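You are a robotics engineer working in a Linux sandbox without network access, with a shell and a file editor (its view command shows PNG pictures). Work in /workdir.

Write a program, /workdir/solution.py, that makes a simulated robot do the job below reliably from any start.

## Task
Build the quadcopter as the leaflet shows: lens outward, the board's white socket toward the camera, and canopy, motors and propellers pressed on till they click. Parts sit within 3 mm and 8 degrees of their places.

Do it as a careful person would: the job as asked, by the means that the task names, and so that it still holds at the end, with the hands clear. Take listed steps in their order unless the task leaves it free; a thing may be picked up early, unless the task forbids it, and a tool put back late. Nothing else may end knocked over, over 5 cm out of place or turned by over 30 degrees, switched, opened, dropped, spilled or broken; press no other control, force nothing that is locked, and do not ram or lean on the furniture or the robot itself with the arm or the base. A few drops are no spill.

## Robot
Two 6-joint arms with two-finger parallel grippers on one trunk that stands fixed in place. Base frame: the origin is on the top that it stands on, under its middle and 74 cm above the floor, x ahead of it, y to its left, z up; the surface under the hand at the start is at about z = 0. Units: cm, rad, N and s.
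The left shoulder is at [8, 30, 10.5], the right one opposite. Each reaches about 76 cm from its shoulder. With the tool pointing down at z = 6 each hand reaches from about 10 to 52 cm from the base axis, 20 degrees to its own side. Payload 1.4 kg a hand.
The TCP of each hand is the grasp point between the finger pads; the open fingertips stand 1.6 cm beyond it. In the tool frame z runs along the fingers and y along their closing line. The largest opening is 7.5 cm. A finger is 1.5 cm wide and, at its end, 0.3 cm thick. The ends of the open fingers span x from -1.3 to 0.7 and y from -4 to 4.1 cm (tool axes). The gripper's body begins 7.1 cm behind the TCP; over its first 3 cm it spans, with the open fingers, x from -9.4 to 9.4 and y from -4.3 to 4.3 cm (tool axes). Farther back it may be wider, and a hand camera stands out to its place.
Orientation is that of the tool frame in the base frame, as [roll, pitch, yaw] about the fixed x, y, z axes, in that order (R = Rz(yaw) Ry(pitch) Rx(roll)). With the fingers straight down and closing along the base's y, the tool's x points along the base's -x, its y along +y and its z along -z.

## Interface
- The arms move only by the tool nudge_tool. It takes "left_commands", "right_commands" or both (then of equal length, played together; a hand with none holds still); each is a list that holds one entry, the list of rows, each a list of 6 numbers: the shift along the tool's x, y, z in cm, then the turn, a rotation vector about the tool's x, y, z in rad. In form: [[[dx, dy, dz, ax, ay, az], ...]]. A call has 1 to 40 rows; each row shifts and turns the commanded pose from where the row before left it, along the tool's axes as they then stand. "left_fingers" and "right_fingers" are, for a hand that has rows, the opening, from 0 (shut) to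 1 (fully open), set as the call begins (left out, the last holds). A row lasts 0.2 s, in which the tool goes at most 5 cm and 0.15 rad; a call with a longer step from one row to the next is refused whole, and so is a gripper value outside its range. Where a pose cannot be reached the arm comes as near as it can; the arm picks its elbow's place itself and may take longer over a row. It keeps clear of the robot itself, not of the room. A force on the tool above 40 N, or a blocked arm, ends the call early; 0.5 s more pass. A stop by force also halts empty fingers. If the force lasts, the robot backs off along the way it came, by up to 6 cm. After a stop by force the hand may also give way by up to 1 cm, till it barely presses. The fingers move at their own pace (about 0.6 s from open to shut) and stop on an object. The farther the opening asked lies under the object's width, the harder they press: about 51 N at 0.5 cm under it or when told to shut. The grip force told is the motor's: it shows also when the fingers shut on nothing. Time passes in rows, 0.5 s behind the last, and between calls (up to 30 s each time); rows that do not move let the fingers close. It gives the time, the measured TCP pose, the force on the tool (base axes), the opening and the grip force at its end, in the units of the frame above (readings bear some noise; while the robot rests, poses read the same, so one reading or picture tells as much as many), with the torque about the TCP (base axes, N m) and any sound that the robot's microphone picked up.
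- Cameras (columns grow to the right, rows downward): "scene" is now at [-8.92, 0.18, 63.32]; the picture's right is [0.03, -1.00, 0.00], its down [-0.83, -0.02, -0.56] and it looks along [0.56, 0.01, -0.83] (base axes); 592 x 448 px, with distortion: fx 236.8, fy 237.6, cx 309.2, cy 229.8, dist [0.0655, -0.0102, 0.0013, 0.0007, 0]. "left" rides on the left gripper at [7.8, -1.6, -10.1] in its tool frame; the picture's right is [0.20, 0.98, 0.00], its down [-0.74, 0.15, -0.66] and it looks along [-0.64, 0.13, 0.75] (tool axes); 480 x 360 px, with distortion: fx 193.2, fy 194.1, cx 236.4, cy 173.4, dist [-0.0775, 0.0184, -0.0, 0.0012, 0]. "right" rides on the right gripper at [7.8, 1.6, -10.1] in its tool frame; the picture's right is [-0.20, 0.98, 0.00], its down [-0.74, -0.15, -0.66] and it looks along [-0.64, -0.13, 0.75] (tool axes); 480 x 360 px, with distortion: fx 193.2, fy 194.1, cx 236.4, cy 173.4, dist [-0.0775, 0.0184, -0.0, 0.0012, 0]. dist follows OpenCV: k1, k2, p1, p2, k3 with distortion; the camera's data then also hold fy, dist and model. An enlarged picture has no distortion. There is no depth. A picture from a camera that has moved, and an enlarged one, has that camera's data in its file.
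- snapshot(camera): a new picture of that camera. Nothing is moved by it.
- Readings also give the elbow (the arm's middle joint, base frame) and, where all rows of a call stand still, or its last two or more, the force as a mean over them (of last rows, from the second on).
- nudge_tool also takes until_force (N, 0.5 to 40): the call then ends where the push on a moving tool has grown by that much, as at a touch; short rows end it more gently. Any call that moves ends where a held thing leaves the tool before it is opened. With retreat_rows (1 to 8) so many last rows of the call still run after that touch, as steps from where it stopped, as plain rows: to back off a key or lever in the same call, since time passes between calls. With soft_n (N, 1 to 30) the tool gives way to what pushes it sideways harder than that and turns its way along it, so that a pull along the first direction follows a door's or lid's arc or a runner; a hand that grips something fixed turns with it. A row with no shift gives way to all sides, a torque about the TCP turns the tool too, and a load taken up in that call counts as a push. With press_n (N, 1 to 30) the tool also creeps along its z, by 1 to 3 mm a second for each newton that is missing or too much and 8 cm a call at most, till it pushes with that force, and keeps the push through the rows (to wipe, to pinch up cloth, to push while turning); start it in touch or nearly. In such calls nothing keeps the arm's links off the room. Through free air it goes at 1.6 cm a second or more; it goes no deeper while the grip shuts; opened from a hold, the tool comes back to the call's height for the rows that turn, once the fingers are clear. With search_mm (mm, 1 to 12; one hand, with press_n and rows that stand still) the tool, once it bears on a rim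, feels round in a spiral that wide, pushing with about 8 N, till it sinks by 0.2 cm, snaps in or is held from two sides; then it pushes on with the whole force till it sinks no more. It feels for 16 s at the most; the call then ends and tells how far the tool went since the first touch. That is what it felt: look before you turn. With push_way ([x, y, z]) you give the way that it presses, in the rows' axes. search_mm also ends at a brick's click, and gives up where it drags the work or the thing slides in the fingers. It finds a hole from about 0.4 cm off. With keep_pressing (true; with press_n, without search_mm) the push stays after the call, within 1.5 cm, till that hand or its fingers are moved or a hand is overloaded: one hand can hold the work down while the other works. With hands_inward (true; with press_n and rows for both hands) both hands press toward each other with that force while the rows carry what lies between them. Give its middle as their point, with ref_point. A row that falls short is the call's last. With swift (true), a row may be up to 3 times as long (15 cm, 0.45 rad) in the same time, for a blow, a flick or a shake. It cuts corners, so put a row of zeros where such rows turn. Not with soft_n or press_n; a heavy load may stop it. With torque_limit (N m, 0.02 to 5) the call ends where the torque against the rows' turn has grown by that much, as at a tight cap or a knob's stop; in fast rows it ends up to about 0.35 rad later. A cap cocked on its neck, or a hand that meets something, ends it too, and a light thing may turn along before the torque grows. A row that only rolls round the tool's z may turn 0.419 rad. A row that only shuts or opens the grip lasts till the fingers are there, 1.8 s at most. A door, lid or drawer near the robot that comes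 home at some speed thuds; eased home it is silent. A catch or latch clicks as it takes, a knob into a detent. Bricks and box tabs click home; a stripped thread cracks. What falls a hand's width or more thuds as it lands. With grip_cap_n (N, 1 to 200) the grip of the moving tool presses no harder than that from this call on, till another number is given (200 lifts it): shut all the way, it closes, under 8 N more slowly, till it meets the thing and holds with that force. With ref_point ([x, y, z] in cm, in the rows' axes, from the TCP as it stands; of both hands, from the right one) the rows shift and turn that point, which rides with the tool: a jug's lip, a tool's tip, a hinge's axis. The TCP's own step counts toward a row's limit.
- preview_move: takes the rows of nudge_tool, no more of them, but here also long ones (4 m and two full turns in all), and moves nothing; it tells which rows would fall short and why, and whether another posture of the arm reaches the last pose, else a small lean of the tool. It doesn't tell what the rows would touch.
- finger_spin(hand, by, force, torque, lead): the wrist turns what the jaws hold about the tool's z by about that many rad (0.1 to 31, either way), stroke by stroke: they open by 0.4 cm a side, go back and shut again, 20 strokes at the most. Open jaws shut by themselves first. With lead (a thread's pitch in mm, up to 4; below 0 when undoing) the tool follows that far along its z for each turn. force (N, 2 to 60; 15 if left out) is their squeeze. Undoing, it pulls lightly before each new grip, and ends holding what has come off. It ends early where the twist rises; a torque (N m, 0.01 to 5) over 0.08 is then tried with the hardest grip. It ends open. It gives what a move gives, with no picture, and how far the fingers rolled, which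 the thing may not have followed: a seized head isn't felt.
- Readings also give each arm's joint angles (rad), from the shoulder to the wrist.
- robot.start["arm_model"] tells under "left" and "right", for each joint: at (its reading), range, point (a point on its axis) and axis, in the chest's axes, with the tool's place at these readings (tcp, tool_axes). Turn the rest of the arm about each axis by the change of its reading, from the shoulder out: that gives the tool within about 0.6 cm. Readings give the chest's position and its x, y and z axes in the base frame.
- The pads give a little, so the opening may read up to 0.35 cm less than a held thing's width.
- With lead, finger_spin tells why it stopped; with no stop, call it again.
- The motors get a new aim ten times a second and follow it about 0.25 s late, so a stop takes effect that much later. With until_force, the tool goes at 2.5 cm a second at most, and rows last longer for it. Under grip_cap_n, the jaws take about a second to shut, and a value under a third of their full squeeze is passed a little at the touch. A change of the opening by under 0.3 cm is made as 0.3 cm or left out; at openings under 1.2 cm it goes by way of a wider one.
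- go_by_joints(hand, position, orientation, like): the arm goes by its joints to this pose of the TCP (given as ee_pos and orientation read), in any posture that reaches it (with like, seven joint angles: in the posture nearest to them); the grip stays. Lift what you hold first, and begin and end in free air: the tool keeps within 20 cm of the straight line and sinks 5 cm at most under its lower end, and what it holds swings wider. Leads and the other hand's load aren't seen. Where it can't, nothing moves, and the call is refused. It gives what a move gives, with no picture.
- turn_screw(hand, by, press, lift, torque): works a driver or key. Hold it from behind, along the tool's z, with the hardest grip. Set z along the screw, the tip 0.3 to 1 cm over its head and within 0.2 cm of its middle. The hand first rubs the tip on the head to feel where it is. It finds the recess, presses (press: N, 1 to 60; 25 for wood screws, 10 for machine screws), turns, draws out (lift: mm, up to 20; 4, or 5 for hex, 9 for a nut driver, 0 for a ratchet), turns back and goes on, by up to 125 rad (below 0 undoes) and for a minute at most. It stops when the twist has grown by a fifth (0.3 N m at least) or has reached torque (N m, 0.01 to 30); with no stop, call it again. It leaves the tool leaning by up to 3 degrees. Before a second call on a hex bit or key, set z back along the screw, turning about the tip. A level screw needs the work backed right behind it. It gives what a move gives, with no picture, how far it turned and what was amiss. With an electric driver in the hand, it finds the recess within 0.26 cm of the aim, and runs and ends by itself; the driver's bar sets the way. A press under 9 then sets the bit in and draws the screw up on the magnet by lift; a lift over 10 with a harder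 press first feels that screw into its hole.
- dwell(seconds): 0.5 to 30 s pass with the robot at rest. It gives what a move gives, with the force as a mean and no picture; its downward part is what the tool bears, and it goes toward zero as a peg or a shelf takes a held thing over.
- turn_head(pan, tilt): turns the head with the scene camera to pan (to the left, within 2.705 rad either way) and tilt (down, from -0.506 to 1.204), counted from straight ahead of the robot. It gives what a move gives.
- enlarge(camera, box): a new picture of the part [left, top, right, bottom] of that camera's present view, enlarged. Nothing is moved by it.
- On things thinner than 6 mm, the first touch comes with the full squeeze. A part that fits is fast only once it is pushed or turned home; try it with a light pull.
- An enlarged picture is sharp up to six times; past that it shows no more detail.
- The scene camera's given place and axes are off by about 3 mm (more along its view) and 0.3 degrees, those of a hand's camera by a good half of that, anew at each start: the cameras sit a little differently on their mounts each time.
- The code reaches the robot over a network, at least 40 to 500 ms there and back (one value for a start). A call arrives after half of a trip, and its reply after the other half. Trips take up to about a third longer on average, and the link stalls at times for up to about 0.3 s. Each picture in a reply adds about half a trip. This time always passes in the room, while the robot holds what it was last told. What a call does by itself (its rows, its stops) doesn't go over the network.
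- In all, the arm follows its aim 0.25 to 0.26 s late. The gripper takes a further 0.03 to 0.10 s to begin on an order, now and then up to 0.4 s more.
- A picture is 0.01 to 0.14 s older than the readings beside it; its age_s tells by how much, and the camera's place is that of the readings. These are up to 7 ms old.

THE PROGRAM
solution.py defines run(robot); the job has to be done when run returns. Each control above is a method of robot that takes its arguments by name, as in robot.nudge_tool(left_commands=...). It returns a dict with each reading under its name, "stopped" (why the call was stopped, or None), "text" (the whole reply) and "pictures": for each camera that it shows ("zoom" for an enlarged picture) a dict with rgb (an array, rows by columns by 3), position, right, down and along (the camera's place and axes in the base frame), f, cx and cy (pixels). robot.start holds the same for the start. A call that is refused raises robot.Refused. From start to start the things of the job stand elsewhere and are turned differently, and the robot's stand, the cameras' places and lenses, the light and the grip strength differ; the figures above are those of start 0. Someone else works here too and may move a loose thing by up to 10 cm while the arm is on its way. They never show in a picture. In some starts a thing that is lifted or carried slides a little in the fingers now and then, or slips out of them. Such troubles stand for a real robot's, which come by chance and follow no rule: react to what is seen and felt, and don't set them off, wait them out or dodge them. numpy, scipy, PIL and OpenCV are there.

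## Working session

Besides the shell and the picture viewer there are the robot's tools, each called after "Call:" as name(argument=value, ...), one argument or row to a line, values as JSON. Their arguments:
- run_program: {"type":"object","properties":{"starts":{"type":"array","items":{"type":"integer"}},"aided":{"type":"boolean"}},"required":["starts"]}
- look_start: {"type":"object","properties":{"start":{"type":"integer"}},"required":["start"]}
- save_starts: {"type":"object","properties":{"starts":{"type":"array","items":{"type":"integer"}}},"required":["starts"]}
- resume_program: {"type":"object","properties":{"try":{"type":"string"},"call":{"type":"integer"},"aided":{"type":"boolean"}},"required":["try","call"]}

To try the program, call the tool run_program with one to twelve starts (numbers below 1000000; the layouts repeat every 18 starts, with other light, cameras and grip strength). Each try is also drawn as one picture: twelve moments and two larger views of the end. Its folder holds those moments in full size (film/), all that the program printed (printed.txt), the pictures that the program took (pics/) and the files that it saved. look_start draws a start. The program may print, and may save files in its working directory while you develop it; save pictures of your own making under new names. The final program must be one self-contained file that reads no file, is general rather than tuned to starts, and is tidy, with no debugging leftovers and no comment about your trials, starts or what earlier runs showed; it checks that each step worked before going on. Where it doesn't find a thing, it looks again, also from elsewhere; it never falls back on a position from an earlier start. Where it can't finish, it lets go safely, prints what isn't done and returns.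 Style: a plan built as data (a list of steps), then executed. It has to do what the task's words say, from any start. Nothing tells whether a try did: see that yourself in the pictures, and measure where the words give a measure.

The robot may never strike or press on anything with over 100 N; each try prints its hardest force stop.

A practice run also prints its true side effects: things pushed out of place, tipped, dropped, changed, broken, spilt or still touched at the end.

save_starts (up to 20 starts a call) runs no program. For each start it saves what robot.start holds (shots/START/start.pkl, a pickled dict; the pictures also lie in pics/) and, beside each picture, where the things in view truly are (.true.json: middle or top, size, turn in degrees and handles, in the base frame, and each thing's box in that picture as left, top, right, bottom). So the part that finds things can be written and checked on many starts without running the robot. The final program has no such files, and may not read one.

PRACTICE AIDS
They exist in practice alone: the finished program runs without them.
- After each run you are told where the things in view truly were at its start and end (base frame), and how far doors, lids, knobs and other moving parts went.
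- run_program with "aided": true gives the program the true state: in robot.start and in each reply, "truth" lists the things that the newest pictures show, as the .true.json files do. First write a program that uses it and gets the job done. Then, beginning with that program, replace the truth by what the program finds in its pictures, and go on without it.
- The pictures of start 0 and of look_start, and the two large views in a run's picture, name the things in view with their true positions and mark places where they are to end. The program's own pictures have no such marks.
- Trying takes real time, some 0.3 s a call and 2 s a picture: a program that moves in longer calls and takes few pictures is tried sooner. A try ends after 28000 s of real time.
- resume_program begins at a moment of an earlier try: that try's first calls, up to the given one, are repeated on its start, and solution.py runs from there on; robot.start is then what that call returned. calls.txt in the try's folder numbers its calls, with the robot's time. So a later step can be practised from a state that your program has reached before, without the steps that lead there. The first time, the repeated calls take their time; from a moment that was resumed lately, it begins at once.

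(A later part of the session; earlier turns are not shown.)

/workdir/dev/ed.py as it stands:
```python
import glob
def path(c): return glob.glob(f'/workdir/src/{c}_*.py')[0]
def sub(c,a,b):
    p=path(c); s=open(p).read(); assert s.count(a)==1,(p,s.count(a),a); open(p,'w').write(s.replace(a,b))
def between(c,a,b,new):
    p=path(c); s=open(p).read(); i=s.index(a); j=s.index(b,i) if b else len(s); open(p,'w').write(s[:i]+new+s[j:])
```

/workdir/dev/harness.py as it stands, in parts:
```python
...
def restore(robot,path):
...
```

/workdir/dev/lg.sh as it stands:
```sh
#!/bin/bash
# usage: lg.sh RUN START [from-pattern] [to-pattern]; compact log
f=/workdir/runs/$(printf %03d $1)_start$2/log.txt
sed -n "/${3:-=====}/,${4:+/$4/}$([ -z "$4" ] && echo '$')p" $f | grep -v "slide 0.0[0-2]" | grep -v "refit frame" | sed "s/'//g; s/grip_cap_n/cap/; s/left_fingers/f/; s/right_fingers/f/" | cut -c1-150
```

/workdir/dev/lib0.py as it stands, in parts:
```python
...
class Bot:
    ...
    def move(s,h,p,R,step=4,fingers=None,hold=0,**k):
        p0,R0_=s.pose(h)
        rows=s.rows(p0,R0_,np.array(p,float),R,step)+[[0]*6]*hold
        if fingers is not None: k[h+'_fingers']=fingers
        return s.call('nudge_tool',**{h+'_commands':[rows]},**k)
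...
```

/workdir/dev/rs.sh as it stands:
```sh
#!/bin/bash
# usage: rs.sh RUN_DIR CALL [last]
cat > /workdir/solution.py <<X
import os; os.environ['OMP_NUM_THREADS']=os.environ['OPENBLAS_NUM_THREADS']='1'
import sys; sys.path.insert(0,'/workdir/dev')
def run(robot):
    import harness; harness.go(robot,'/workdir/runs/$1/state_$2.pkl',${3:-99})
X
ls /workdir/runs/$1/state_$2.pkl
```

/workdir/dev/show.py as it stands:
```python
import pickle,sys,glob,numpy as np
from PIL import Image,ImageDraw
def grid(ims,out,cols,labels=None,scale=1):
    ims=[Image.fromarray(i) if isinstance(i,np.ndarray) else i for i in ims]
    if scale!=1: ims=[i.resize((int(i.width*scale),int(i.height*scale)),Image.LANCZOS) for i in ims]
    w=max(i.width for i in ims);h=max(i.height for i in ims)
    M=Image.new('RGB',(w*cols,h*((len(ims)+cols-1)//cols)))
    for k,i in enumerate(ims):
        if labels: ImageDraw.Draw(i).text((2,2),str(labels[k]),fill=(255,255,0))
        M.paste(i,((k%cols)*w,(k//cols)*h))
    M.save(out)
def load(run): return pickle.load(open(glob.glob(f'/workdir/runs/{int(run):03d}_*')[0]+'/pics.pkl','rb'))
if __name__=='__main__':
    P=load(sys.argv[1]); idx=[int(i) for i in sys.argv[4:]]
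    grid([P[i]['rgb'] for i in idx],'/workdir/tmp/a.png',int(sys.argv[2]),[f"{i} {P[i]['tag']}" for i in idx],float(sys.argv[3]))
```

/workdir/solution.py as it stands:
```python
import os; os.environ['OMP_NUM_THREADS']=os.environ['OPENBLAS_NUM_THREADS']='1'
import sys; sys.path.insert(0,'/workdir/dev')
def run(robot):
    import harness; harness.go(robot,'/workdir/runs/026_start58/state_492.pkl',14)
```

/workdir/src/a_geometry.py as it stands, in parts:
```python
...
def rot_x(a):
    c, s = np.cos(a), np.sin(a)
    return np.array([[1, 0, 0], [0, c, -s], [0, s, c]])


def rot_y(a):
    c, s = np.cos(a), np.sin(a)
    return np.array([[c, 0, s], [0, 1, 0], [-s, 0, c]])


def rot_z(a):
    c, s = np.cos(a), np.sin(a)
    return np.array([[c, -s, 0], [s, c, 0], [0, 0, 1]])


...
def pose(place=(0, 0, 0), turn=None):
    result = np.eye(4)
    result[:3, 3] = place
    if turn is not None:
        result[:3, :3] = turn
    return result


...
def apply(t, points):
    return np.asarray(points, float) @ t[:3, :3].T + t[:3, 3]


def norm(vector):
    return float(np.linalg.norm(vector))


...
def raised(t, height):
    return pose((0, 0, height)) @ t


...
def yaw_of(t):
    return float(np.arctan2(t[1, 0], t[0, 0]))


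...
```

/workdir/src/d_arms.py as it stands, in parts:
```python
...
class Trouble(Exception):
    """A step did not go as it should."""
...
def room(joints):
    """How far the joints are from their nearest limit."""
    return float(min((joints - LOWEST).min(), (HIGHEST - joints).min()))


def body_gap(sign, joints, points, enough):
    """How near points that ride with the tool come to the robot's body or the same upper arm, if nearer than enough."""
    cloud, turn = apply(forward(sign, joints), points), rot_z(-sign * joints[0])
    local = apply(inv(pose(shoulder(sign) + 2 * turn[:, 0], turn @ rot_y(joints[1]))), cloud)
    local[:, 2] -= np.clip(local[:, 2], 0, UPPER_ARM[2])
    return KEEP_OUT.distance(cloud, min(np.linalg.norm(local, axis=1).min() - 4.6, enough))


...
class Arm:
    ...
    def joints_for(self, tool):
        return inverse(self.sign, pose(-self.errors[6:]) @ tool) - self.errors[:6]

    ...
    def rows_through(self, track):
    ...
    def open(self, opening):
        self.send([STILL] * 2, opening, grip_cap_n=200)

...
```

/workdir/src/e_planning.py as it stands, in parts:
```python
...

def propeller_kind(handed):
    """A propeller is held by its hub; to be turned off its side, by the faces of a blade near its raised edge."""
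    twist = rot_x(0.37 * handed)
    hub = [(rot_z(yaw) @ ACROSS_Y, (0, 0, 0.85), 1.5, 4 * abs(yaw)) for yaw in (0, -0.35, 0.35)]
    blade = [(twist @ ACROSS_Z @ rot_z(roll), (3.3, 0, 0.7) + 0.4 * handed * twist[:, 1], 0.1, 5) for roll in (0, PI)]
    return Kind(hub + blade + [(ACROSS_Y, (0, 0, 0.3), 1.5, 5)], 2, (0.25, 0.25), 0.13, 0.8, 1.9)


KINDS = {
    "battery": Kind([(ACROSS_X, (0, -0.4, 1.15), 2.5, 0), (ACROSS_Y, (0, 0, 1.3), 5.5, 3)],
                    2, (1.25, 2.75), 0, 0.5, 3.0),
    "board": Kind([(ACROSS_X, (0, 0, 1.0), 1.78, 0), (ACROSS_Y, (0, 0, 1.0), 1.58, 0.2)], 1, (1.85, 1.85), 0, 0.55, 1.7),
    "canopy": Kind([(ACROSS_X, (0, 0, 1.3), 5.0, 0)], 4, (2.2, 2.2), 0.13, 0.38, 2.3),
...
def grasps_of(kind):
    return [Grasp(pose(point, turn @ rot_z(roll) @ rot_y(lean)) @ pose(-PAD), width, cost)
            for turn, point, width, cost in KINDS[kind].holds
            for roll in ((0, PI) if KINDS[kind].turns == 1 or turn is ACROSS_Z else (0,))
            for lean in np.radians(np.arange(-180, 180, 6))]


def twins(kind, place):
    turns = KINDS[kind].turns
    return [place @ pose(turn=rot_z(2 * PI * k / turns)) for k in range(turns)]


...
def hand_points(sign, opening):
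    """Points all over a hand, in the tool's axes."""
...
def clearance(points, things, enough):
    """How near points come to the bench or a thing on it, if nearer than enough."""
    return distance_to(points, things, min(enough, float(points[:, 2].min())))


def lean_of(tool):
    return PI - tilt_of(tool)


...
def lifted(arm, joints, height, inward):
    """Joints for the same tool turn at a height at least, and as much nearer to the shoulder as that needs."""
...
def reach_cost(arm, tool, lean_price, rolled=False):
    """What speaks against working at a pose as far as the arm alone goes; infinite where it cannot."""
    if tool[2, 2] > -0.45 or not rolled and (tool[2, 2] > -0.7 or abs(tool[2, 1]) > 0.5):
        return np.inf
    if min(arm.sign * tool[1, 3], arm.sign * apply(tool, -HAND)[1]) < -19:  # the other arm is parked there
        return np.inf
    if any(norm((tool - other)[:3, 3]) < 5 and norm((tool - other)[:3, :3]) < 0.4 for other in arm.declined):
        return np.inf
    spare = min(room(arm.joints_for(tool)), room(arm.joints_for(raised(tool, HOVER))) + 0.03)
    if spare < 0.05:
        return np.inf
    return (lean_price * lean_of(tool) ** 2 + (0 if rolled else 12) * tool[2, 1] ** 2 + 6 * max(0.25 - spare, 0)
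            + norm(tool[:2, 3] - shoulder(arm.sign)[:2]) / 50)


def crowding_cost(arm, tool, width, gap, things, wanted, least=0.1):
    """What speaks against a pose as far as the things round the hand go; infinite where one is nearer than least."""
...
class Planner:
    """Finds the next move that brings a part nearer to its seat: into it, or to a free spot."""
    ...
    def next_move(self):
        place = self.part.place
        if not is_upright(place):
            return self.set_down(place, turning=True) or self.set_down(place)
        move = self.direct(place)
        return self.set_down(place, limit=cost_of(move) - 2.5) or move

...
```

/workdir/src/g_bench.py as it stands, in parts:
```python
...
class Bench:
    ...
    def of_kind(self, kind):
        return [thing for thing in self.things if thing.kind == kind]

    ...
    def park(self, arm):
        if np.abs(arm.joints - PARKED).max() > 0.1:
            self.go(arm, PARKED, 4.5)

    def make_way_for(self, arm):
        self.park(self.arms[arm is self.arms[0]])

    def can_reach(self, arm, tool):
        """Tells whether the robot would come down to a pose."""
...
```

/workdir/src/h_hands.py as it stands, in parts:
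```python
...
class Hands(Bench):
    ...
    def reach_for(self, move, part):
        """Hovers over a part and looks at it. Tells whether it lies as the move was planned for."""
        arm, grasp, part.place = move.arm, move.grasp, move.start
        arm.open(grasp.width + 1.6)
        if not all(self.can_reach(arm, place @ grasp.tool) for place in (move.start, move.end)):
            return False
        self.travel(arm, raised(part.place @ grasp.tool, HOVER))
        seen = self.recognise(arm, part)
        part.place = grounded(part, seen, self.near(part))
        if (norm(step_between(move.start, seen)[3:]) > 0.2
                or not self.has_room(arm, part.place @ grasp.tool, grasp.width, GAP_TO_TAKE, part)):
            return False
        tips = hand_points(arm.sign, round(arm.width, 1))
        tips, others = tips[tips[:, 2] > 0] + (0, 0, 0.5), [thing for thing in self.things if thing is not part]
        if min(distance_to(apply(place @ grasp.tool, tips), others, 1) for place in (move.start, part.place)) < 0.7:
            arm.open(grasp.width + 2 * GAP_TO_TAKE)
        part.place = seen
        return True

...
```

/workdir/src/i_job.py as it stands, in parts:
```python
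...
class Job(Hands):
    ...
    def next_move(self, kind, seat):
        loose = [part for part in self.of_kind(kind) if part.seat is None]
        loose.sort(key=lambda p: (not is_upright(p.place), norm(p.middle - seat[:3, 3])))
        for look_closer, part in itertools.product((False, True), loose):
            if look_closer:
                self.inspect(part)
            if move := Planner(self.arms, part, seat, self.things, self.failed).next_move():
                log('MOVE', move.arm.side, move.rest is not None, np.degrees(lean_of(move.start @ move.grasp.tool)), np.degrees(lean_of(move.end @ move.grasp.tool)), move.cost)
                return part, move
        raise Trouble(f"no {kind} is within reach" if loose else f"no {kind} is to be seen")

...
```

```bash
cd /workdir; dev/lg.sh 29 58 | grep -v "^guess\|^room\|^slide\|^miss\|^preview" | cut -c1-110 | head -24; dev/rs.sh 026_start58 492 14
```

```text
===== rear left propeller step 14 call 492 wall 0
MOVE right True 26.78 56.45 15.07
493 t730 R2 {cap: 200, f: 0.23} -> [24.34 -4.56 10.04] F-1 -0 0 w1.68 g0  
497 t737 R21  -> [24.60 -48.31 6.48] F0 1 0 w1.68 g0  
  #1 recognise orange m0.61 n0 [1.94 1.07 -0.32] [7.98 -1.91 1.54]
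MOVE right True 45.48 53.74 21.57
499 t740 R2 {cap: 200, f: 0.23} -> [24.59 -48.29 6.46] F1 0 0 w1.68 g0  
503 t743 R7  -> [26.65 -47.28 6.04] F-1 0 -1 w1.68 g0  
  #2 recognise orange m0.76 n0 [-0.17 0.14 -0.20] [1.79 0.98 1.05]
505 t746 R3  -> [26.59 -47.32 3.02] F0 0 2 w1.68 g0  
  #3 touch orange m0.80 n251 [0.02 -0.28 0.02] [-0.39 -0.93 -0.32]
507 t748 R1  -> [26.57 -47.46 1.98] F-1 1 1 w1.68 g0  
  #4 touch orange m0.80 n217 [0.10 -0.03 -0.09] [-0.64 -1.30 -0.19]
509 t751 R5 {cap: 35, f: 0.0} -> [26.60 -47.48 1.90] F0 2 1 w0.06 g26  
510 t753 R3  -> [26.65 -47.58 5.78] F-1 -0 -0 w0.06 g26  
  #5 load orange m0.87 n192 [-0.02 0.02 0.13] [5.46 1.20 1.17]
grip [-0.16 0.04 -0.10 -0.07 0.02 0.04]
513 t760 R23  -> [35.48 -19.29 4.59] F0 0 1 w0.06 g26  
  #6 load orange m0.78 n192 [0.07 0.06 -0.03] [0.14 -0.03 0.52]
515 t763 R3 {until_force: 12} -> [35.82 -19.27 0.91] F0 0 1 w0.06 g26  
516 t765 R8 {press_n: 2} -> [36.10 -19.15 -0.25] F0 -2 5 w0.06 g26  
landed [0.44 0.22 -0.77 0.01 -0.03 0.00]
517 t767 R2 {cap: 200, f: 0.11} -> [36.15 -19.13 -0.20] F-1 -2 4 w0.90 g0  
518 t769 R7  -> [34.15 -20.43 0.77] F2 1 -1 w0.90 g0  
/workdir/runs/026_start58/state_492.pkl
```

Call:
resume_program(
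  try="028_start58",
  call=521,
)

```text
start 58: the program ran to its end; ended at 891 s after 84 calls; force stops 0; side effects: none; picture: runs/030_start58/film.png
truly, at the start (base frame, cm): quadcopter frame middle [18.0, -9.3, 2.0], turned 98.0 degrees; flight battery middle [40.2, 20.0, 0.8], turned -148.0 degrees; flight board middle [37.7, 8.6, 1.9], turned -61.0 degrees; flight camera middle [28.3, 4.4, 1.2], turned -114.0 degrees; quadcopter motor middle [11.0, 2.6, 0.9], turned -41.0 degrees; quadcopter motor middle [45.1, 10.7, 0.9], turned -150.0 degrees; quadcopter motor middle [21.8, 5.9, 0.9], turned 174.0 degrees; quadcopter motor middle [35.3, -0.2, 0.9], turned 175.0 degrees; blue propeller middle [44.5, -15.4, 0.6], turned 122.0 degrees; orange propeller middle [31.9, -13.0, 0.6], turned -85.0 degrees; blue propeller middle [49.8, -43.1, 0.6], turned -14.0 degrees; white canopy middle [40.7, -29.2, 1.3], turned -64.0 degrees; propeller board middle [23.1, -34.1, 0.8], turned -64.0 degrees; board rest middle [37.7, 8.6, 0.7], turned -61.0 degrees; quadcopter leaflet middle [60.9, -10.0, 13.3], turned -90.0 degrees; scrap tray middle [18.8, 56.5, 1.1], turned -90.0 degrees
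truly, at the end (base frame, cm): quadcopter frame middle [18.2, -9.3, 2.0], turned 96.0 degrees; flight battery middle [18.2, -9.3, 2.4], turned -84.0 degrees; flight camera middle [23.3, -8.7, 2.8], turned 96.0 degrees; quadcopter motor middle [11.4, -3.7, 3.1], turned 38.0 degrees; quadcopter motor middle [12.6, -16.1, 3.1], turned 96.0 degrees; quadcopter motor middle [23.7, -2.5, 3.1], turned 121.0 degrees; orange propeller middle [11.4, -3.7, 4.4], turned -86.0 degrees; blue propeller middle [23.7, -2.5, 4.4], turned -84.0 degrees; orange propeller middle [25.0, -14.8, 4.4], turned -84.0 degrees; blue propeller middle [49.8, -43.1, 0.6], turned -14.0 degrees; white canopy middle [18.2, -9.3, 4.5], turned 6.0 degrees; board rest middle [37.7, 8.6, 0.7], turned -61.0 degrees; propeller board middle [23.1, -34.1, 0.8], turned -64.0 degrees; scrap tray middle [18.8, 56.5, 1.1], turned -90.0 degrees
rear left propeller: the orange is not where it was
calls 576 clock 889.0 wall 195 cpu 9
```

```bash
cd /workdir; ls runs/026_start63/state_* | tr '\n' ' ' | sed 's#runs/026_start63/##g'; dev/lg.sh 26 63 "rear left propeller" | grep -v "^room\|^slide\|^miss\|^guess \(plank\|frame\)" | cut -c1-200 | head -30; cat dev/exp3.py; python3 - <<'E'
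import sys; sys.path.insert(0,'/workdir/dev')
from devtools import *
st=pickle.load(open('/workdir/runs/026_start63/state_587.pkl','rb'))
for k,p,s in st['things']:
    if s is None: print(k,p[:3,3],np.degrees(yaw_of(p)))
print([a[0] for a in st['arms']])
E
```

```text
state_0.pkl state_10.pkl state_101.pkl state_134.pkl state_168.pkl state_227.pkl state_23.pkl state_284.pkl state_36.pkl state_439.pkl state_496.pkl state_552.pkl state_587.pkl state_70.pkl ===== rear left propeller step 14 call 587 wall 1500
MOVE right False 1.04 0.68 10.86
588 t818 R2 {cap: 200, f: 0.41} -> [9.87 -4.34 10.15] F-0 -0 -1 w3.05 g0  
preview right hand would fall short: row 6, 7, 8, 9 (row 6: the arm would meet the robots body; short by 1.2 cm and 0.0 rad; no clear posture reaches 
preview right hand would fall short: row 7, 8, 9, 10 (row 7: the arm would meet the robots body; short by 1.0 cm and 0.0 rad; no clear posture reaches
preview right hand would fall short: row 10, 11, 12, 13 (row 10: the arm would meet the robots body; short by 1.0 cm and 0.0 rad; no clear posture rea
MOVE right False 19.03 17.36 16.08
592 t821 R2 {cap: 200, f: 0.41} -> [9.87 -4.33 10.16] F0 -0 -1 w3.05 g0  
preview right hand would fall short: row 7, 8, 9, 10 (row 7: the arm would meet the robots body; short by 1.0 cm and 0.0 rad; no clear posture reaches
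preview right hand would fall short: row 9, 10, 11, 12 (row 9: the arm would meet the robots body; short by 1.2 cm and 0.017 rad; no clear posture rea
preview right hand would fall short: row 15, 16, 17, 18 (row 15: the arm would meet the robots body; short by 1.1 cm and 0.017 rad; no clear posture r
MOVE right False 22.97 24.64 19.98
596 t824 R2 {cap: 200, f: 0.41} -> [9.87 -4.32 10.17] F-0 -0 -0 w3.05 g0  
preview right hand would fall short: row 24, 25, 26, 27 (row 24: the arm would meet the robots body; short by 2.7 cm and 0.0 rad; no clear posture rea
preview right hand would fall short: row 26, 27, 28, 29 (row 26: the arm would meet the robots body; short by 2.7 cm and 0.0 rad; no clear posture rea
preview right hand would fall short: row 27 (row 27: the arm would meet the robots body; short by 1.9 cm and 0.0 rad; no clear posture reaches the las
MOVE right True 30.72 30.00 23.45
600 t826 R2 {cap: 200, f: 0.41} -> [9.87 -4.31 10.18] F0 0 -0 w3.05 g0  
preview right hand would fall short: row 8 (row 8: the arm would meet the robots body; short by 0.6 cm and 0.017 rad; another posture of the arm reach
preview right hand would fall short: row 11 (row 11: the arm would meet the robots body; short by 0.6 cm and 0.017 rad; another posture of the arm rea
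preview right hand would fall short: row 16 (row 16: the arm would meet the robots body; short by 0.5 cm and 0.017 rad; another posture of the arm rea
preview right hand would fall short: row 13 (row 13: the arm would meet the robots body; short by 2.5 cm and 0.017 rad; no clear posture reaches the l
preview right hand would fall short: row 19 (row 19: the arm would meet the robots body; short by 2.8 cm and 0.035 rad; no clear posture reaches the l
preview right hand would fall short: row 14 (row 14: the arm would meet the robots body; short by 2.7 cm and 0.017 rad; no clear posture reaches the l
preview right hand would fall short: row 14 (row 14: the arm would meet the robots body; short by 2.6 cm and 0.017 rad; no clear posture reaches the l
preview right hand would fall short: row 18 (row 18: the arm would meet the robots body; short by 2.9 cm and 0.052 rad; no clear posture reaches the l
609 t834 R18 {f: 1.0} -> [11.31 -22.58 10.00] F0 2 2 w7.45 g0  {right hand out of reach, approached as far as the arm can: "row 18 (row 18: the arm wo
Trouble the right arm fell short 
611 t838 R13  -> [25.55 -29.87 32.71] F-1 -0 -1 w7.45 g0  
guess orange 0.88 0.79 0.97 [12.76 -21.95 0.01] yaw91 tilt1
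import sys,re,time; sys.path.insert(0,'/workdir/dev')
import devtools as D
from devtools import *
D.log=lambda *a:None
def go(robot):
    arms=[Arm(robot,s,robot.start['pictures'][s]) for s in SIDES]; rng=np.random.default_rng(1); out=[]; t0=time.time()
    for a in arms: a.follow(a.arc(a.joints,PARKED,4.5))
    for a,N,op in((arms[0],1100,3.0),(arms[1],400,3.0),(arms[0],300,7.5)):
        a.send([STILL]*3,op); n=0
        while n<N and time.time()-t0<1500:
            p=np.array([rng.uniform(-6,32),a.sign*rng.uniform(-30,48),rng.uniform(1.5,5)])
            if min(norm(p[:2]-(6,30)),norm(p[:2]-(6,-30)),norm(p[:2])+6)>25: continue
            T=pose(p,down(rng.uniform(-PI,PI))@rot_y(rng.uniform(-.8,.8)))
            js=[a.joints_for(raised(T,h)) for h in(0,4,8,12)]
            if min(map(room,js))<0.06: continue
            d=distance_to(apply(T,hand_points(a.sign,op)),[Thing('robot',pose())],20)
            if d<-3 or d>12: continue
            mid=js[-1].copy(); mid[1:]=PARKED[1:]
            track=list(np.linspace(a.joints,mid,5)[1:])+list(np.linspace(mid,js[-1],9)[1:])+js[2::-1]
            try: r=robot.preview_move(**{a.side+'_commands':[a.rows_through(track)]})
            except robot.Refused as e: print('refused',e); n+=1; continue
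            out.append((a.sign,op,T,np.array(track),r['text'],a.joints)); n+=1
            if len(out)<4: print(r['text'][:400])
    pickle.dump(out,open('probe.pkl','wb')); print(len(out),time.time()-t0)
leaflet [51.281 -0.115 -0.   ] 0.08793017584149017
rest [35.184 16.613 -0.001] -60.08756415929947
frame [16.908  1.72   0.123] -93.48921203317582
plank [ 25.327 -25.937  -0.03 ] 92.17561459639018
orange [ 12.757 -21.949   0.014] 91.02124485205825
blue [ 24.514 -27.336   0.884] 160.70623324280373
fence [0. 0. 0.] 0.0
[array([-0.035,  0.022,  0.009,  0.06 , -0.014, -0.056,  0.711,  0.171,  0.019]), array([ 0.006,  0.01 ,  0.012, -0.019,  0.021, -0.054,  0.042,  0.017, -0.008])]
```

Call:
look_start(
  start=63,
)

```text
clock: 0.0
left_ee_pos: [39.99, 29.71, 10.88]
left_orientation: [-3.135, 0.009, -3.138]
left_wrist_force: [0.5, -0.6, 0.0]
left_torque: [-0.02, 0.0, 0.0]
left_width: 7.5
left_finger_force: 0.0
left_joint angles: [0.003, 0.428, 0.0, 1.367, 1.339, 1.564, 0.007]
left_elbow: [19.01, 29.91, 34.5]
right_ee_pos: [39.88, -29.78, 13.1]
right_orientation: [3.138, 0.006, 3.134]
right_wrist_force: [-0.2, -0.7, -0.9]
right_torque: [-0.02, 0.03, 0.01]
right_width: 7.5
right_finger_force: 0.0
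right_joint angles: [0.003, 0.435, 0.0, 1.269, 1.433, 1.569, 0.01]
right_elbow: [19.1, -29.92, 34.5]
chest position: [0.01, 0.0, 10.49]
chest axes: [[1.0, 0.0, 0.0], [0.0, 1.0, 0.0], [0.0, 0.0, 1.0]]
head pan, tilt: [-0.051, 1.138]
pictures: runs/031_start63/pics/000_scene.png, runs/031_start63/pics/000_right.png, runs/031_start63/pics/000_left.png
```

```bash
cd /workdir; cat > dev/exp4.py <<'E'
import sys,re,time; sys.path.insert(0,'/workdir/dev')
import harness, devtools as D
from devtools import *
def go(robot):
    h,_=harness.restore(robot,'/workdir/runs/026_start63/state_587.pkl'); D.log=lambda *a:None
    part=[t for t in h.of_kind('orange') if t.seat is None][0]; things=[t for t in h.things if t is not part]
    holds=[('hub%.2f'%y,rot_z(y)@ACROSS_Y,(0,0,.85)) for y in(0,-.35,.35)]+[('bl%.1f r%d y%.1f'%(x,r,y),rot_z(y)@ACROSS_Y@rot_z(r),(x,0,.8)) for x in(2.4,3.4) for r in(0,PI) for y in (0,)]
    f=open('probe.txt','w')
    for arm in h.arms[::-1]:
        h.make_way_for(arm); h.park(arm); arm.open(2.5)
        for name,turn,pt in holds:
            for k,tw in enumerate(twins('orange',part.place)):
                s=''
                for lean in range(-42,43,12):
                    T=tw@pose(pt,turn@rot_y(np.radians(lean)))@pose(-PAD)
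                    js=[arm.joints_for(raised(T,z)) for z in(12,8,4,2,0,-.3)]
                    pts=hand_points(arm.sign,2.5)
                    if min(map(room,js[2:]))<.04 or clearance(apply(T,pts),things,1)<.1: continue
                    bg=min(body_gap(arm.sign,j,pts,9) for j in js[2:5])
                    if bg<-3: continue
                    top=lifted(arm,js[2],18,6)
                    track=list(np.linspace(arm.joints,top,14)[1:])+js[2:]
                    t=robot.preview_move(**{arm.side+'_commands':[arm.rows_through(track)]})['text']
                    m=re.search(r'fall short: row ([\d, ]+) \(row \d+: (.*?); short by (\S+) cm',t)
                    s+=' %d(g%.1f %s)'%(lean,bg,'OK' if not m else m[1].replace(', ','/')+':'+m[3]+('' if 'body' in m[2] else m[2][:25]))
                if s: print(arm.side[0],name,k,s,file=f,flush=True)
E
cat > solution.py <<'E'
import os; os.environ['OMP_NUM_THREADS']=os.environ['OPENBLAS_NUM_THREADS']='1'
import sys; sys.path.insert(0,'/workdir/dev')
def run(robot):
    import exp4; exp4.go(robot)
E
```

```text
(no output)
```

Call:
resume_program(
  try="026_start63",
  call=587,
)

```text
start 63: the program ran to its end; ended at 839 s after 45 calls; force stops 0; side effects: none; picture: runs/032_start63/film.png
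truly, at the start (base frame, cm): quadcopter frame middle [17.1, 1.7, 2.0], turned -93.0 degrees; flight battery middle [30.1, 33.4, 0.8], turned 117.0 degrees; flight board middle [35.1, 16.6, 1.9], turned -60.0 degrees; flight camera middle [40.3, 24.8, 1.2], turned 50.0 degrees; quadcopter motor middle [30.1, 2.3, 0.9], turned -177.0 degrees; quadcopter motor middle [17.5, 12.8, 0.9], turned -59.0 degrees; quadcopter motor middle [30.3, -4.0, 0.9], turned -124.0 degrees; quadcopter motor middle [5.8, 10.4, 0.9], turned -67.0 degrees; orange propeller middle [38.3, -28.0, 0.6], turned 141.0 degrees; blue propeller middle [-0.5, -19.6, 0.6], turned -135.0 degrees; orange propeller middle [12.7, -21.7, 0.6], turned 91.0 degrees; blue propeller middle [24.4, -27.1, 1.5], turned 161.0 degrees; white canopy middle [35.4, -12.8, 1.3], turned -88.0 degrees; board rest middle [35.1, 16.6, 0.7], turned -60.0 degrees; propeller board middle [25.3, -25.6, 0.8], turned -88.0 degrees; quadcopter leaflet middle [50.9, 0.0, 13.3], turned -90.0 degrees
truly, at the end (base frame, cm): quadcopter frame middle [17.0, 1.8, 2.0], turned -94.0 degrees; flight battery middle [17.0, 1.7, 2.4], turned 86.0 degrees; flight board middle [17.0, 1.8, 4.1], turned -94.0 degrees; flight camera middle [11.8, 2.1, 2.8], turned -94.0 degrees; quadcopter motor middle [22.8, -4.8, 3.1], turned -3.0 degrees; quadcopter motor middle [10.4, -4.0, 3.1], turned 80.0 degrees; quadcopter motor middle [23.6, 7.6, 3.1], turned 165.0 degrees; quadcopter motor middle [11.2, 8.4, 3.1], turned 168.0 degrees; orange propeller middle [11.2, 8.4, 4.4], turned -94.0 degrees; blue propeller middle [10.4, -4.0, 4.4], turned -94.0 degrees; orange propeller middle [12.7, -21.7, 0.6], turned 91.0 degrees; blue propeller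 middle [24.4, -27.1, 1.5], turned 161.0 degrees; white canopy middle [17.0, 1.8, 4.5], turned -3.0 degrees; propeller board middle [25.3, -25.6, 0.8], turned -88.0 degrees; board rest middle [35.1, 16.6, 0.7], turned -60.0 degrees
```

```bash
cd /workdir; cat runs/032_start63/probe.txt
```

```text
r hub0.00 0  -18(g-2.1 14/15/16/17:3.2) -6(g-2.9 14/15/16/17:2.9) 6(g-2.8 14/15/16/17:1.8) 18(g-2.9 14/15/16/17:0.4) 30(g-2.0 14/15/16/17:0.4)
r hub-0.35 0  18(g-2.7 14/15/16/17:0.4) 30(g-1.0 15:1.3)
r hub0.35 0  -42(g-1.8 14/15/16/17:2.5) -30(g-2.0 14/15/16/17:2.2) -18(g-1.7 14/15/16/17:1.4) -6(g-0.7 14/15/16/17:0.4) 6(g-0.7 14/15/16/17:0.5) 18(g-0.9 14/15/16/17:0.6) 30(g-1.0 14/15/16/17:0.7)
r hub0.35 1  -6(g-1.8 14/15/16/17:1.6) 6(g-1.8 14/15/16/17:2.0) 18(g-1.4 14/15/16/17:2.0) 30(g-1.1 14/15/16/17:1.8)
r bl2.4 r0 y0.0 0  6(g-2.9 14/15/16/17:0.4) 18(g-1.7 16/17:1.2)
r bl2.4 r3 y0.0 1  -6(g-1.9 14/15/16/17:2.0) 6(g-2.7 14/15/16/17:2.2) 18(g-2.8 14/15/16/17:1.6)
r bl3.4 r0 y0.0 0  -6(g-3.0 14/15/16/17:2.0) 6(g-2.5 15/16/17:1.8) 18(g-0.9 OK)
r bl3.4 r3 y0.0 1  -6(g-2.6 14/15/16/17:2.8) 6(g-2.3 14/15/16/17:1.9) 18(g-2.6 14/15/16/17:1.9)
l hub0.00 1  -42(g-1.4 14/15/16/17:0.7the arm would meet the ot) -18(g-2.9 14/15/16/17:5.5the arm would meet the ot)
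l hub-0.35 1  -42(g-1.0 15/16/17:1.5) -30(g-1.2 14/15/16/17:1.0the arm would meet the ot) -18(g-2.5 14/15/16/17:6.0the arm would meet the ot)
l hub0.35 1  -42(g-1.9 14/15/16/17:1.7the arm would meet the ot) -30(g-1.8 14/15/16/17:2.4the arm would meet the ot) -18(g-2.2 14/15/16/17:5.8the arm would meet the ot)
l bl2.4 r0 y0.0 1  -42(g-1.5 14/15/16/17:5.0the arm would meet the ot) -30(g-2.9 14/15/16/17:5.5the arm would meet the ot)
l bl2.4 r3 y0.0 0  -18(g-2.2 14/15/16/17:1.3the arm would meet the ot)
l bl3.4 r0 y0.0 1  -42(g-2.2 14/15/16/17:5.9the arm would meet the ot)
```

```bash
cd /workdir; cat > tmp/e4.py <<'E'
import sys; sys.path.insert(0,'/workdir/dev')
from ed import *
between('e',"def propeller_kind(","KINDS = {",'''def propeller_kind(handed):
    """A propeller is seated by its hub. The other holds are for turning it, or for fetching it from a tight spot."""
    twist = rot_x(0.37 * handed)
    holds = [(rot_z(yaw) @ ACROSS_Y, (0, 0, 0.85), 1.5, 4 * abs(yaw)) for yaw in (0, -0.35, 0.35)]
    holds.append((ACROSS_Y, (0, 0, 0.3), 1.5, 5))
    for roll in (rot_z(0), rot_z(PI)):
        holds += [(twist @ ACROSS_Z @ roll, (3.3, 0, 0.7) + 0.4 * handed * twist[:, 1], 0.1, 5),
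                  (ACROSS_Y @ roll, (3.7, 0, 0.8), 1.15, 6)]
    return Kind(holds, 2, (0.25, 0.25), 0.13, 0.8, 1.9)


''')
sub('e',"norm((tool - other)[:3, 3]) < 5 and norm((tool - other)[:3, :3]) < 0.4","norm((tool - other)[:3, 3]) < 2 and norm((tool - other)[:3, :3]) < 0.25")
sub('h','''        if not all(self.can_reach(arm, place @ grasp.tool) for place in (move.start, move.end)):
            return False
''','')
between('i',"            if move := Planner(","        raise Trouble(f\"no {kind} is within",'''            for _ in range(20):
                if not (move := Planner(self.arms, part, seat, self.things, self.failed).next_move()):
                    break
                log('MOVE', move.arm.side, move.rest is not None, np.degrees(lean_of(move.start @ move.grasp.tool)), np.degrees(lean_of(move.end @ move.grasp.tool)), move.cost, move.grasp.width)
                if all(self.can_reach(move.arm, place @ move.grasp.tool) for place in (move.start, move.end)):
                    return part, move
''')
E
python3 tmp/e4.py; dev/rs.sh 026_start63 587
```

```text
/workdir/runs/026_start63/state_587.pkl
```

Call:
resume_program(
  try="026_start63",
  call=587,
)

```text
start 63: the program ran to its end; ended at 967 s after 131 calls; force stops 0; side effects: none; picture: runs/033_start63/film.png
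truly, at the start (base frame, cm): quadcopter frame middle [17.1, 1.7, 2.0], turned -93.0 degrees; flight battery middle [30.1, 33.4, 0.8], turned 117.0 degrees; flight board middle [35.1, 16.6, 1.9], turned -60.0 degrees; flight camera middle [40.3, 24.8, 1.2], turned 50.0 degrees; quadcopter motor middle [30.1, 2.3, 0.9], turned -177.0 degrees; quadcopter motor middle [17.5, 12.8, 0.9], turned -59.0 degrees; quadcopter motor middle [30.3, -4.0, 0.9], turned -124.0 degrees; quadcopter motor middle [5.8, 10.4, 0.9], turned -67.0 degrees; orange propeller middle [38.3, -28.0, 0.6], turned 141.0 degrees; blue propeller middle [-0.5, -19.6, 0.6], turned -135.0 degrees; orange propeller middle [12.7, -21.7, 0.6], turned 91.0 degrees; blue propeller middle [24.4, -27.1, 1.5], turned 161.0 degrees; white canopy middle [35.4, -12.8, 1.3], turned -88.0 degrees; board rest middle [35.1, 16.6, 0.7], turned -60.0 degrees; propeller board middle [25.3, -25.6, 0.8], turned -88.0 degrees; quadcopter leaflet middle [50.9, 0.0, 13.3], turned -90.0 degrees
truly, at the end (base frame, cm): quadcopter frame middle [17.0, 1.8, 2.0], turned -94.0 degrees; flight battery middle [17.0, 1.7, 2.4], turned 86.0 degrees; flight camera middle [11.8, 2.1, 2.8], turned -94.0 degrees; quadcopter motor middle [22.8, -4.8, 3.1], turned -3.0 degrees; quadcopter motor middle [10.4, -4.0, 3.1], turned 80.0 degrees; quadcopter motor middle [23.6, 7.6, 3.1], turned 165.0 degrees; quadcopter motor middle [11.2, 8.4, 3.1], turned 168.0 degrees; orange propeller middle [11.2, 8.4, 4.4], turned -94.0 degrees; blue propeller middle [10.4, -4.0, 4.4], turned -94.0 degrees; orange propeller middle [12.7, -21.7, 0.6], turned 91.0 degrees; blue propeller middle [24.4, -27.1, 1.5], turned 161.0 degrees; white canopy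 middle [17.0, 1.8, 4.5], turned -3.0 degrees; propeller board middle [25.3, -25.6, 0.8], turned -88.0 degrees; board rest middle [35.1, 16.6, 0.7], turned -60.0 degrees
rear left propeller: the right arm fell short
rear left propeller: no orange is within reach
rear left propeller: no orange is within reach
rear left propeller: no orange is within reach
rear left propeller: no orange is within reach
rear left propeller: no orange is within reach
rear left propeller: no orange is within reach
rear left propeller: no orange is within reach
FAILED rear left propeller
calls 718 clock 966.9 wall 245 cpu 40
```

```bash
cd /workdir; dev/lg.sh 33 63 | grep -v "^guess\|^room\|^slide\|^miss\|^preview" | cut -c1-120 | head -60
```

```text
===== rear left propeller step 14 call 587 wall 0
MOVE right False 1.04 0.68 10.86 1.50
MOVE right False 13.03 11.36 13.59 1.50
MOVE right False 10.97 12.64 15.56 1.50
MOVE right False 25.03 24.64 17.14 1.50
MOVE right False 22.97 24.64 17.82 1.50
MOVE right True 30.72 30.00 20.96 1.50
610 t830 R2 {cap: 200, f: 0.41} -> [9.86 -4.30 10.20] F-0 -0 0 w3.05 g0  
615 t834 R8  -> [12.44 -20.89 6.66] F-0 0 0 w3.05 g0  {right hand out of reach, approached as far as the arm can: "row 8
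  #1 recognise orange m0.94 n0 [-0.04 -0.23 0.10] [-0.01 -0.36 0.66]
617 t836 R3  -> [12.41 -20.93 6.28] F0 0 1 w3.05 g0  {right hand out of reach, approached as far as the arm can: "row 1 
Trouble the right arm fell short 
618 t838 R2 {cap: 200, f: 0.51} -> [12.39 -20.96 6.27] F-1 0 0 w3.86 g0  
619 t839 R3  -> [12.41 -20.97 10.10] F-0 -0 -0 w3.86 g0  
621 t844 R15  -> [25.35 -30.14 32.95] F-1 1 -1 w3.86 g0  
  #2 survey res(35.2,16.6,0.6) fra(17.1,1.7,2.0) pla(25.3,-25.9,0.7) ora(12.7,-21.9,0.6) blu(24.5,-27.3,1.4)
629 t854 R14 {f: 1.0} -> [14.85 -21.56 12.53] F0 0 1 w7.45 g0  
  #3 recognise orange m0.92 n0 [0.18 -0.07 0.09] [0.26 0.88 0.39]
MOVE right False 11.57 12.00 16.42 1.50
MOVE right False 6.47 6.00 16.87 1.50
MOVE left True 18.63 18.00 25.45 1.15
640 t865 R14  -> [25.55 -29.89 32.60] F-1 -0 -1 w7.45 g0  
MOVE right True 12.63 12.00 29.72 1.15
Trouble no orange is within reach 
  #4 survey res(35.2,16.6,0.6) fra(17.1,1.7,2.0) pla(25.3,-25.9,0.7) ora(12.7,-21.9,0.6) blu(24.5,-27.3,1.4)
656 t880 R14 {f: 1.0} -> [14.88 -21.52 12.50] F0 0 0 w7.45 g0  
  #5 recognise orange m0.94 n0 [0.14 -0.04 0.06] [0.38 0.93 0.54]
Trouble no orange is within reach 
659 t885 R14  -> [25.55 -29.93 32.69] F0 0 -1 w7.45 g0  
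  #6 survey res(35.2,16.6,0.6) fra(17.1,1.7,2.0) pla(25.3,-25.9,0.7) ora(12.8,-21.9,0.6) blu(24.5,-27.3,1.4)
667 t895 R14 {f: 1.0} -> [14.75 -21.60 12.54] F1 0 0 w7.45 g0  
  #7 recognise orange m0.95 n0 [0.11 -0.07 0.07] [0.27 0.98 0.52]
Trouble no orange is within reach 
670 t900 R14  -> [25.58 -29.97 32.58] F-0 0 -0 w7.45 g0  
  #8 survey res(35.2,16.6,0.6) fra(17.1,1.7,2.0) pla(25.3,-25.9,0.7) ora(12.7,-21.9,0.6) blu(24.5,-27.3,1.4)
678 t911 R14 {f: 1.0} -> [14.91 -21.42 12.65] F-0 0 -0 w7.45 g0  
  #9 recognise orange m0.91 n0 [0.17 -0.03 0.08] [0.35 0.90 0.60]
Trouble no orange is within reach 
681 t916 R14  -> [25.51 -29.97 32.59] F-0 1 -2 w7.45 g0  
  #10 survey res(35.2,16.6,0.6) fra(17.1,1.7,2.0) pla(25.3,-25.9,0.7) ora(12.7,-21.9,0.6) blu(24.5,-27.3,1.4)
689 t927 R14 {f: 1.0} -> [14.90 -21.52 12.58] F1 0 0 w7.45 g0  
  #11 recognise orange m0.95 n0 [0.24 0.01 0.15] [0.31 0.86 0.50]
MOVE right True 35.65 36.00 24.56 1.50
Trouble no orange is within reach 
696 t935 R14  -> [25.72 -29.90 32.56] F0 1 -2 w7.45 g0  
  #12 survey res(35.2,16.6,0.6) fra(17.1,1.7,2.0) pla(25.3,-25.9,0.7) ora(12.7,-21.9,0.6) blu(24.5,-27.3,1.4)
704 t946 R14 {f: 1.0} -> [14.79 -21.66 12.42] F-1 -1 -0 w7.45 g0  
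  #13 recognise orange m0.92 n0 [0.18 -0.05 0.09] [0.29 0.90 0.38]
Trouble no orange is within reach 
707 t951 R14  -> [25.54 -29.87 32.66] F-1 -1 -0 w7.45 g0  
  #14 survey res(35.2,16.6,0.6) fra(17.1,1.7,2.0) pla(25.3,-25.9,0.7) ora(12.8,-21.9,0.6) blu(24.5,-27.3,1.4)
715 t962 R14 {f: 1.0} -> [14.93 -21.53 12.48] F0 0 0 w7.45 g0  
  #15 recognise orange m0.94 n0 [0.14 -0.07 0.08] [0.26 0.96 0.41]
Trouble no orange is within reach 
718 t967 R14  -> [25.72 -29.92 32.64] F1 0 -1 w7.45 g0  
```

```bash
cd /workdir; grep -h "^61[57] " runs/033_start63/log.txt | cut -c60-420; grep -B12 "^610 " runs/033_start63/log.txt | grep -A9 "True" | cut -c1-150; grep -A4 "True 12.63" runs/033_start63/log.txt | cut -c1-150; cat > tmp/v4.py <<'E'
import sys,os; sys.path.insert(0,'/workdir/dev'); os.chdir('/workdir/tmp')
import harness, devtools as D
from devtools import *
class R: start={}
h,_=harness.restore(R,'/workdir/runs/026_start63/state_587.pkl'); D.log=lambda *a:None
part=[t for t in h.of_kind('orange') if t.seat is None][0]; things=[t for t in h.things if t is not part]
for arm in h.arms[1:]:
  for g in grasps_of('orange'):
    for k,tw in enumerate(twins('orange',part.place)):
        T=tw@g.tool
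        if T[2,2]>-.7 or g.width!=1.15: continue
        js=[arm.joints_for(raised(T,z)) for z in(0,4)]
        pts=hand_points(arm.sign,2.2); bg=min(body_gap(arm.sign,j,pts,9) for j in js)
        if bg>-2.5: print(arm.side,g.width,k,T[:3,3],T[:3,2].round(2),'room',[round(room(j),2) for j in js],np.argmin(np.minimum(js[0]-LOWEST,HIGHEST-js[0])),'body %.1f'%bg,'clear %.2f'%clearance(apply(T,pts),things,2),'%.1f %.1f'%(reach_cost(arm,T,1),crowding_cost(arm,T,g.width,.5,things,.8)))
E
python3 tmp/v4.py
```

```text
ht hand out of reach, approached as far as the arm can': "row 8 (row 8: the arm would meet the robot's body; short by 0.5 cm and 0.017 rad)"}
t hand out of reach, approached as far as the arm can': "row 1 (row 1: the arm would meet the robot's body; short by 0.7 cm and 0.0 rad)"}
MOVE right True 30.72 30.00 20.96 1.50
610 t830 R2 {'grip_cap_n': 200, 'right_fingers': 0.41} -> [9.86 -4.30 10.20] F-0 -0 0 w3.05 g0  
MOVE right True 12.63 12.00 29.72 1.15
preview right hand would fall short: row 19 (row 19: the arm would meet the robot's body; short by 0.7 cm and 0.0 rad; no clear posture reaches the la
preview right hand would fall short: row 21 (row 21: the arm would meet the robot's body; short by 0.9 cm and 0.0 rad; no clear posture reaches the la
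preview right hand would fall short: row 21 (row 21: the arm would meet the robot's body; short by 0.8 cm and 0.0 rad; no clear posture reaches the la
preview right hand would fall short: row 19 (row 19: the arm would meet the robot's body; short by 0.6 cm and 0.0 rad; no clear posture reaches the la
right 1.15 1 [ 12.797 -24.942   1.663] [ 0.02 -0.68 -0.73] room [-0.78, -0.78] 5 body -2.4 clear 0.17 inf inf
right 1.15 0 [ 12.673 -18.081   1.792] [ 0.01 -0.12 -0.99] room [0.54, 0.36] 3 body -2.4 clear 0.15 0.3 inf
right 1.15 0 [ 12.671 -17.973   1.77 ] [ 0.01 -0.22 -0.97] room [0.5, 0.32] 3 body -1.5 clear 0.12 0.3 inf
right 1.15 0 [ 12.669 -17.868   1.737] [ 0.01 -0.32 -0.95] room [0.45, 0.27] 3 body -0.7 clear 0.10 0.4 inf
right 1.15 0 [ 12.668 -17.767   1.693] [ 0.02 -0.42 -0.91] room [0.4, 0.22] 3 body 0.0 clear -0.03 0.5 inf
right 1.15 0 [ 12.667 -17.672   1.639] [ 0.02 -0.51 -0.86] room [0.34, 0.17] 3 body 0.4 clear 0.08 0.8 inf
right 1.15 0 [ 12.665 -17.582   1.575] [ 0.02 -0.6  -0.8 ] room [0.28, 0.12] 3 body 0.8 clear -0.08 1.3 inf
right 1.15 0 [ 12.665 -17.5     1.502] [ 0.02 -0.68 -0.73] room [0.22, 0.07] 3 body 0.9 clear -0.53 1.7 inf
right 1.15 0 [ 12.665 -17.544   1.543] [ 0.02 -0.68 -0.73] room [-0.91, -0.91] 5 body 0.7 clear 0.05 inf inf
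right 1.15 0 [ 12.666 -17.63    1.611] [ 0.02 -0.6  -0.8 ] room [-0.86, -0.86] 5 body 0.7 clear 0.05 inf inf
right 1.15 0 [ 12.667 -17.723   1.67 ] [ 0.02 -0.51 -0.86] room [-0.81, -0.81] 5 body 0.6 clear 0.06 inf inf
right 1.15 0 [ 12.669 -17.822   1.719] [ 0.02 -0.42 -0.91] room [-0.76, -0.76] 5 body 0.4 clear 0.07 inf inf
right 1.15 0 [ 12.67  -17.925   1.757] [ 0.01 -0.32 -0.95] room [-0.69, -0.69] 5 body -0.6 clear 0.09 inf inf
right 1.15 0 [ 12.672 -18.031   1.784] [ 0.01 -0.22 -0.97] room [-0.61, -0.61] 5 body -1.5 clear 0.11 inf inf
right 1.15 0 [ 12.674 -18.14    1.8  ] [ 0.01 -0.12 -0.99] room [-0.52, -0.52] 5 body -2.5 clear 0.15 inf inf
right 1.15 1 [ 12.806 -25.588   1.923] [ 0.01 -0.02 -1.  ] room [0.39, 0.24] 2 body -2.0 clear 0.31 0.2 inf
right 1.15 1 [ 12.804 -25.479   1.912] [ 0.01 -0.12 -0.99] room [0.42, 0.24] 2 body -2.2 clear 0.27 0.2 inf
```

```bash
cd /workdir; sed -i 's/(ACROSS_Y @ roll, (3.7, 0, 0.8), 1.15, 6)/(ACROSS_Y @ roll, (3.8, 0, 0.95), 1.1, 6)/' src/e_planning.py; sed -i 's/g.width!=1.15/g.width!=1.1/; s/if bg>-2.5/if bg>-1.5 and room(js[0])>0/' tmp/v4.py; python3 tmp/v4.py; dev/rs.sh 026_start63 587
```

```text
right 1.1 0 [ 12.668 -17.871   1.919] [ 0.01 -0.22 -0.97] room [0.49, 0.31] 3 body -1.4 clear 0.27 0.3 14.6
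right 1.1 0 [ 12.666 -17.766   1.886] [ 0.01 -0.32 -0.95] room [0.44, 0.26] 3 body -0.6 clear 0.25 0.4 inf
right 1.1 0 [ 12.665 -17.665   1.842] [ 0.02 -0.42 -0.91] room [0.39, 0.22] 3 body 0.1 clear 0.07 0.5 inf
right 1.1 0 [ 12.663 -17.569   1.787] [ 0.02 -0.51 -0.86] room [0.33, 0.17] 3 body 0.5 clear 0.15 0.9 inf
right 1.1 0 [ 12.662 -17.48    1.723] [ 0.02 -0.6  -0.8 ] room [0.27, 0.12] 3 body 0.8 clear -0.13 1.3 inf
right 1.1 0 [ 12.662 -17.398   1.65 ] [ 0.02 -0.68 -0.73] room [0.21, 0.07] 3 body 0.9 clear -0.39 1.8 inf
/workdir/runs/026_start63/state_587.pkl
```

Call:
resume_program(
  try="026_start63",
  call=587,
)

```text
start 63: the program ran to its end; ended at 966 s after 127 calls; force stops 0; side effects: none; picture: runs/034_start63/film.png
truly, at the start (base frame, cm): quadcopter frame middle [17.1, 1.7, 2.0], turned -93.0 degrees; flight battery middle [30.1, 33.4, 0.8], turned 117.0 degrees; flight board middle [35.1, 16.6, 1.9], turned -60.0 degrees; flight camera middle [40.3, 24.8, 1.2], turned 50.0 degrees; quadcopter motor middle [30.1, 2.3, 0.9], turned -177.0 degrees; quadcopter motor middle [17.5, 12.8, 0.9], turned -59.0 degrees; quadcopter motor middle [30.3, -4.0, 0.9], turned -124.0 degrees; quadcopter motor middle [5.8, 10.4, 0.9], turned -67.0 degrees; orange propeller middle [38.3, -28.0, 0.6], turned 141.0 degrees; blue propeller middle [-0.5, -19.6, 0.6], turned -135.0 degrees; orange propeller middle [12.7, -21.7, 0.6], turned 91.0 degrees; blue propeller middle [24.4, -27.1, 1.5], turned 161.0 degrees; white canopy middle [35.4, -12.8, 1.3], turned -88.0 degrees; board rest middle [35.1, 16.6, 0.7], turned -60.0 degrees; propeller board middle [25.3, -25.6, 0.8], turned -88.0 degrees; quadcopter leaflet middle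 [50.9, 0.0, 13.3], turned -90.0 degrees
truly, at the end (base frame, cm): quadcopter frame middle [17.0, 1.8, 2.0], turned -94.0 degrees; flight battery middle [17.0, 1.7, 2.4], turned 86.0 degrees; flight camera middle [11.8, 2.1, 2.8], turned -94.0 degrees; quadcopter motor middle [22.8, -4.8, 3.1], turned -3.0 degrees; quadcopter motor middle [10.4, -4.0, 3.1], turned 80.0 degrees; quadcopter motor middle [23.6, 7.6, 3.1], turned 165.0 degrees; quadcopter motor middle [11.2, 8.4, 3.1], turned 168.0 degrees; orange propeller middle [11.2, 8.4, 4.4], turned -94.0 degrees; blue propeller middle [10.4, -4.0, 4.4], turned -94.0 degrees; orange propeller middle [12.7, -21.7, 0.6], turned 91.0 degrees; blue propeller middle [24.4, -27.1, 1.5], turned 161.0 degrees; white canopy middle [17.0, 1.8, 4.5], turned -3.0 degrees; propeller board middle [25.3, -25.6, 0.8], turned -88.0 degrees; board rest middle [35.1, 16.6, 0.7], turned -60.0 degrees
rear left propeller: the right arm fell short
rear left propeller: no orange is within reach
rear left propeller: no orange is within reach
rear left propeller: no orange is within reach
rear left propeller: no orange is within reach
rear left propeller: no orange is within reach
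rear left propeller: no orange is within reach
rear left propeller: no orange is within reach
FAILED rear left propeller
calls 714 clock 965.7 wall 267 cpu 40
```

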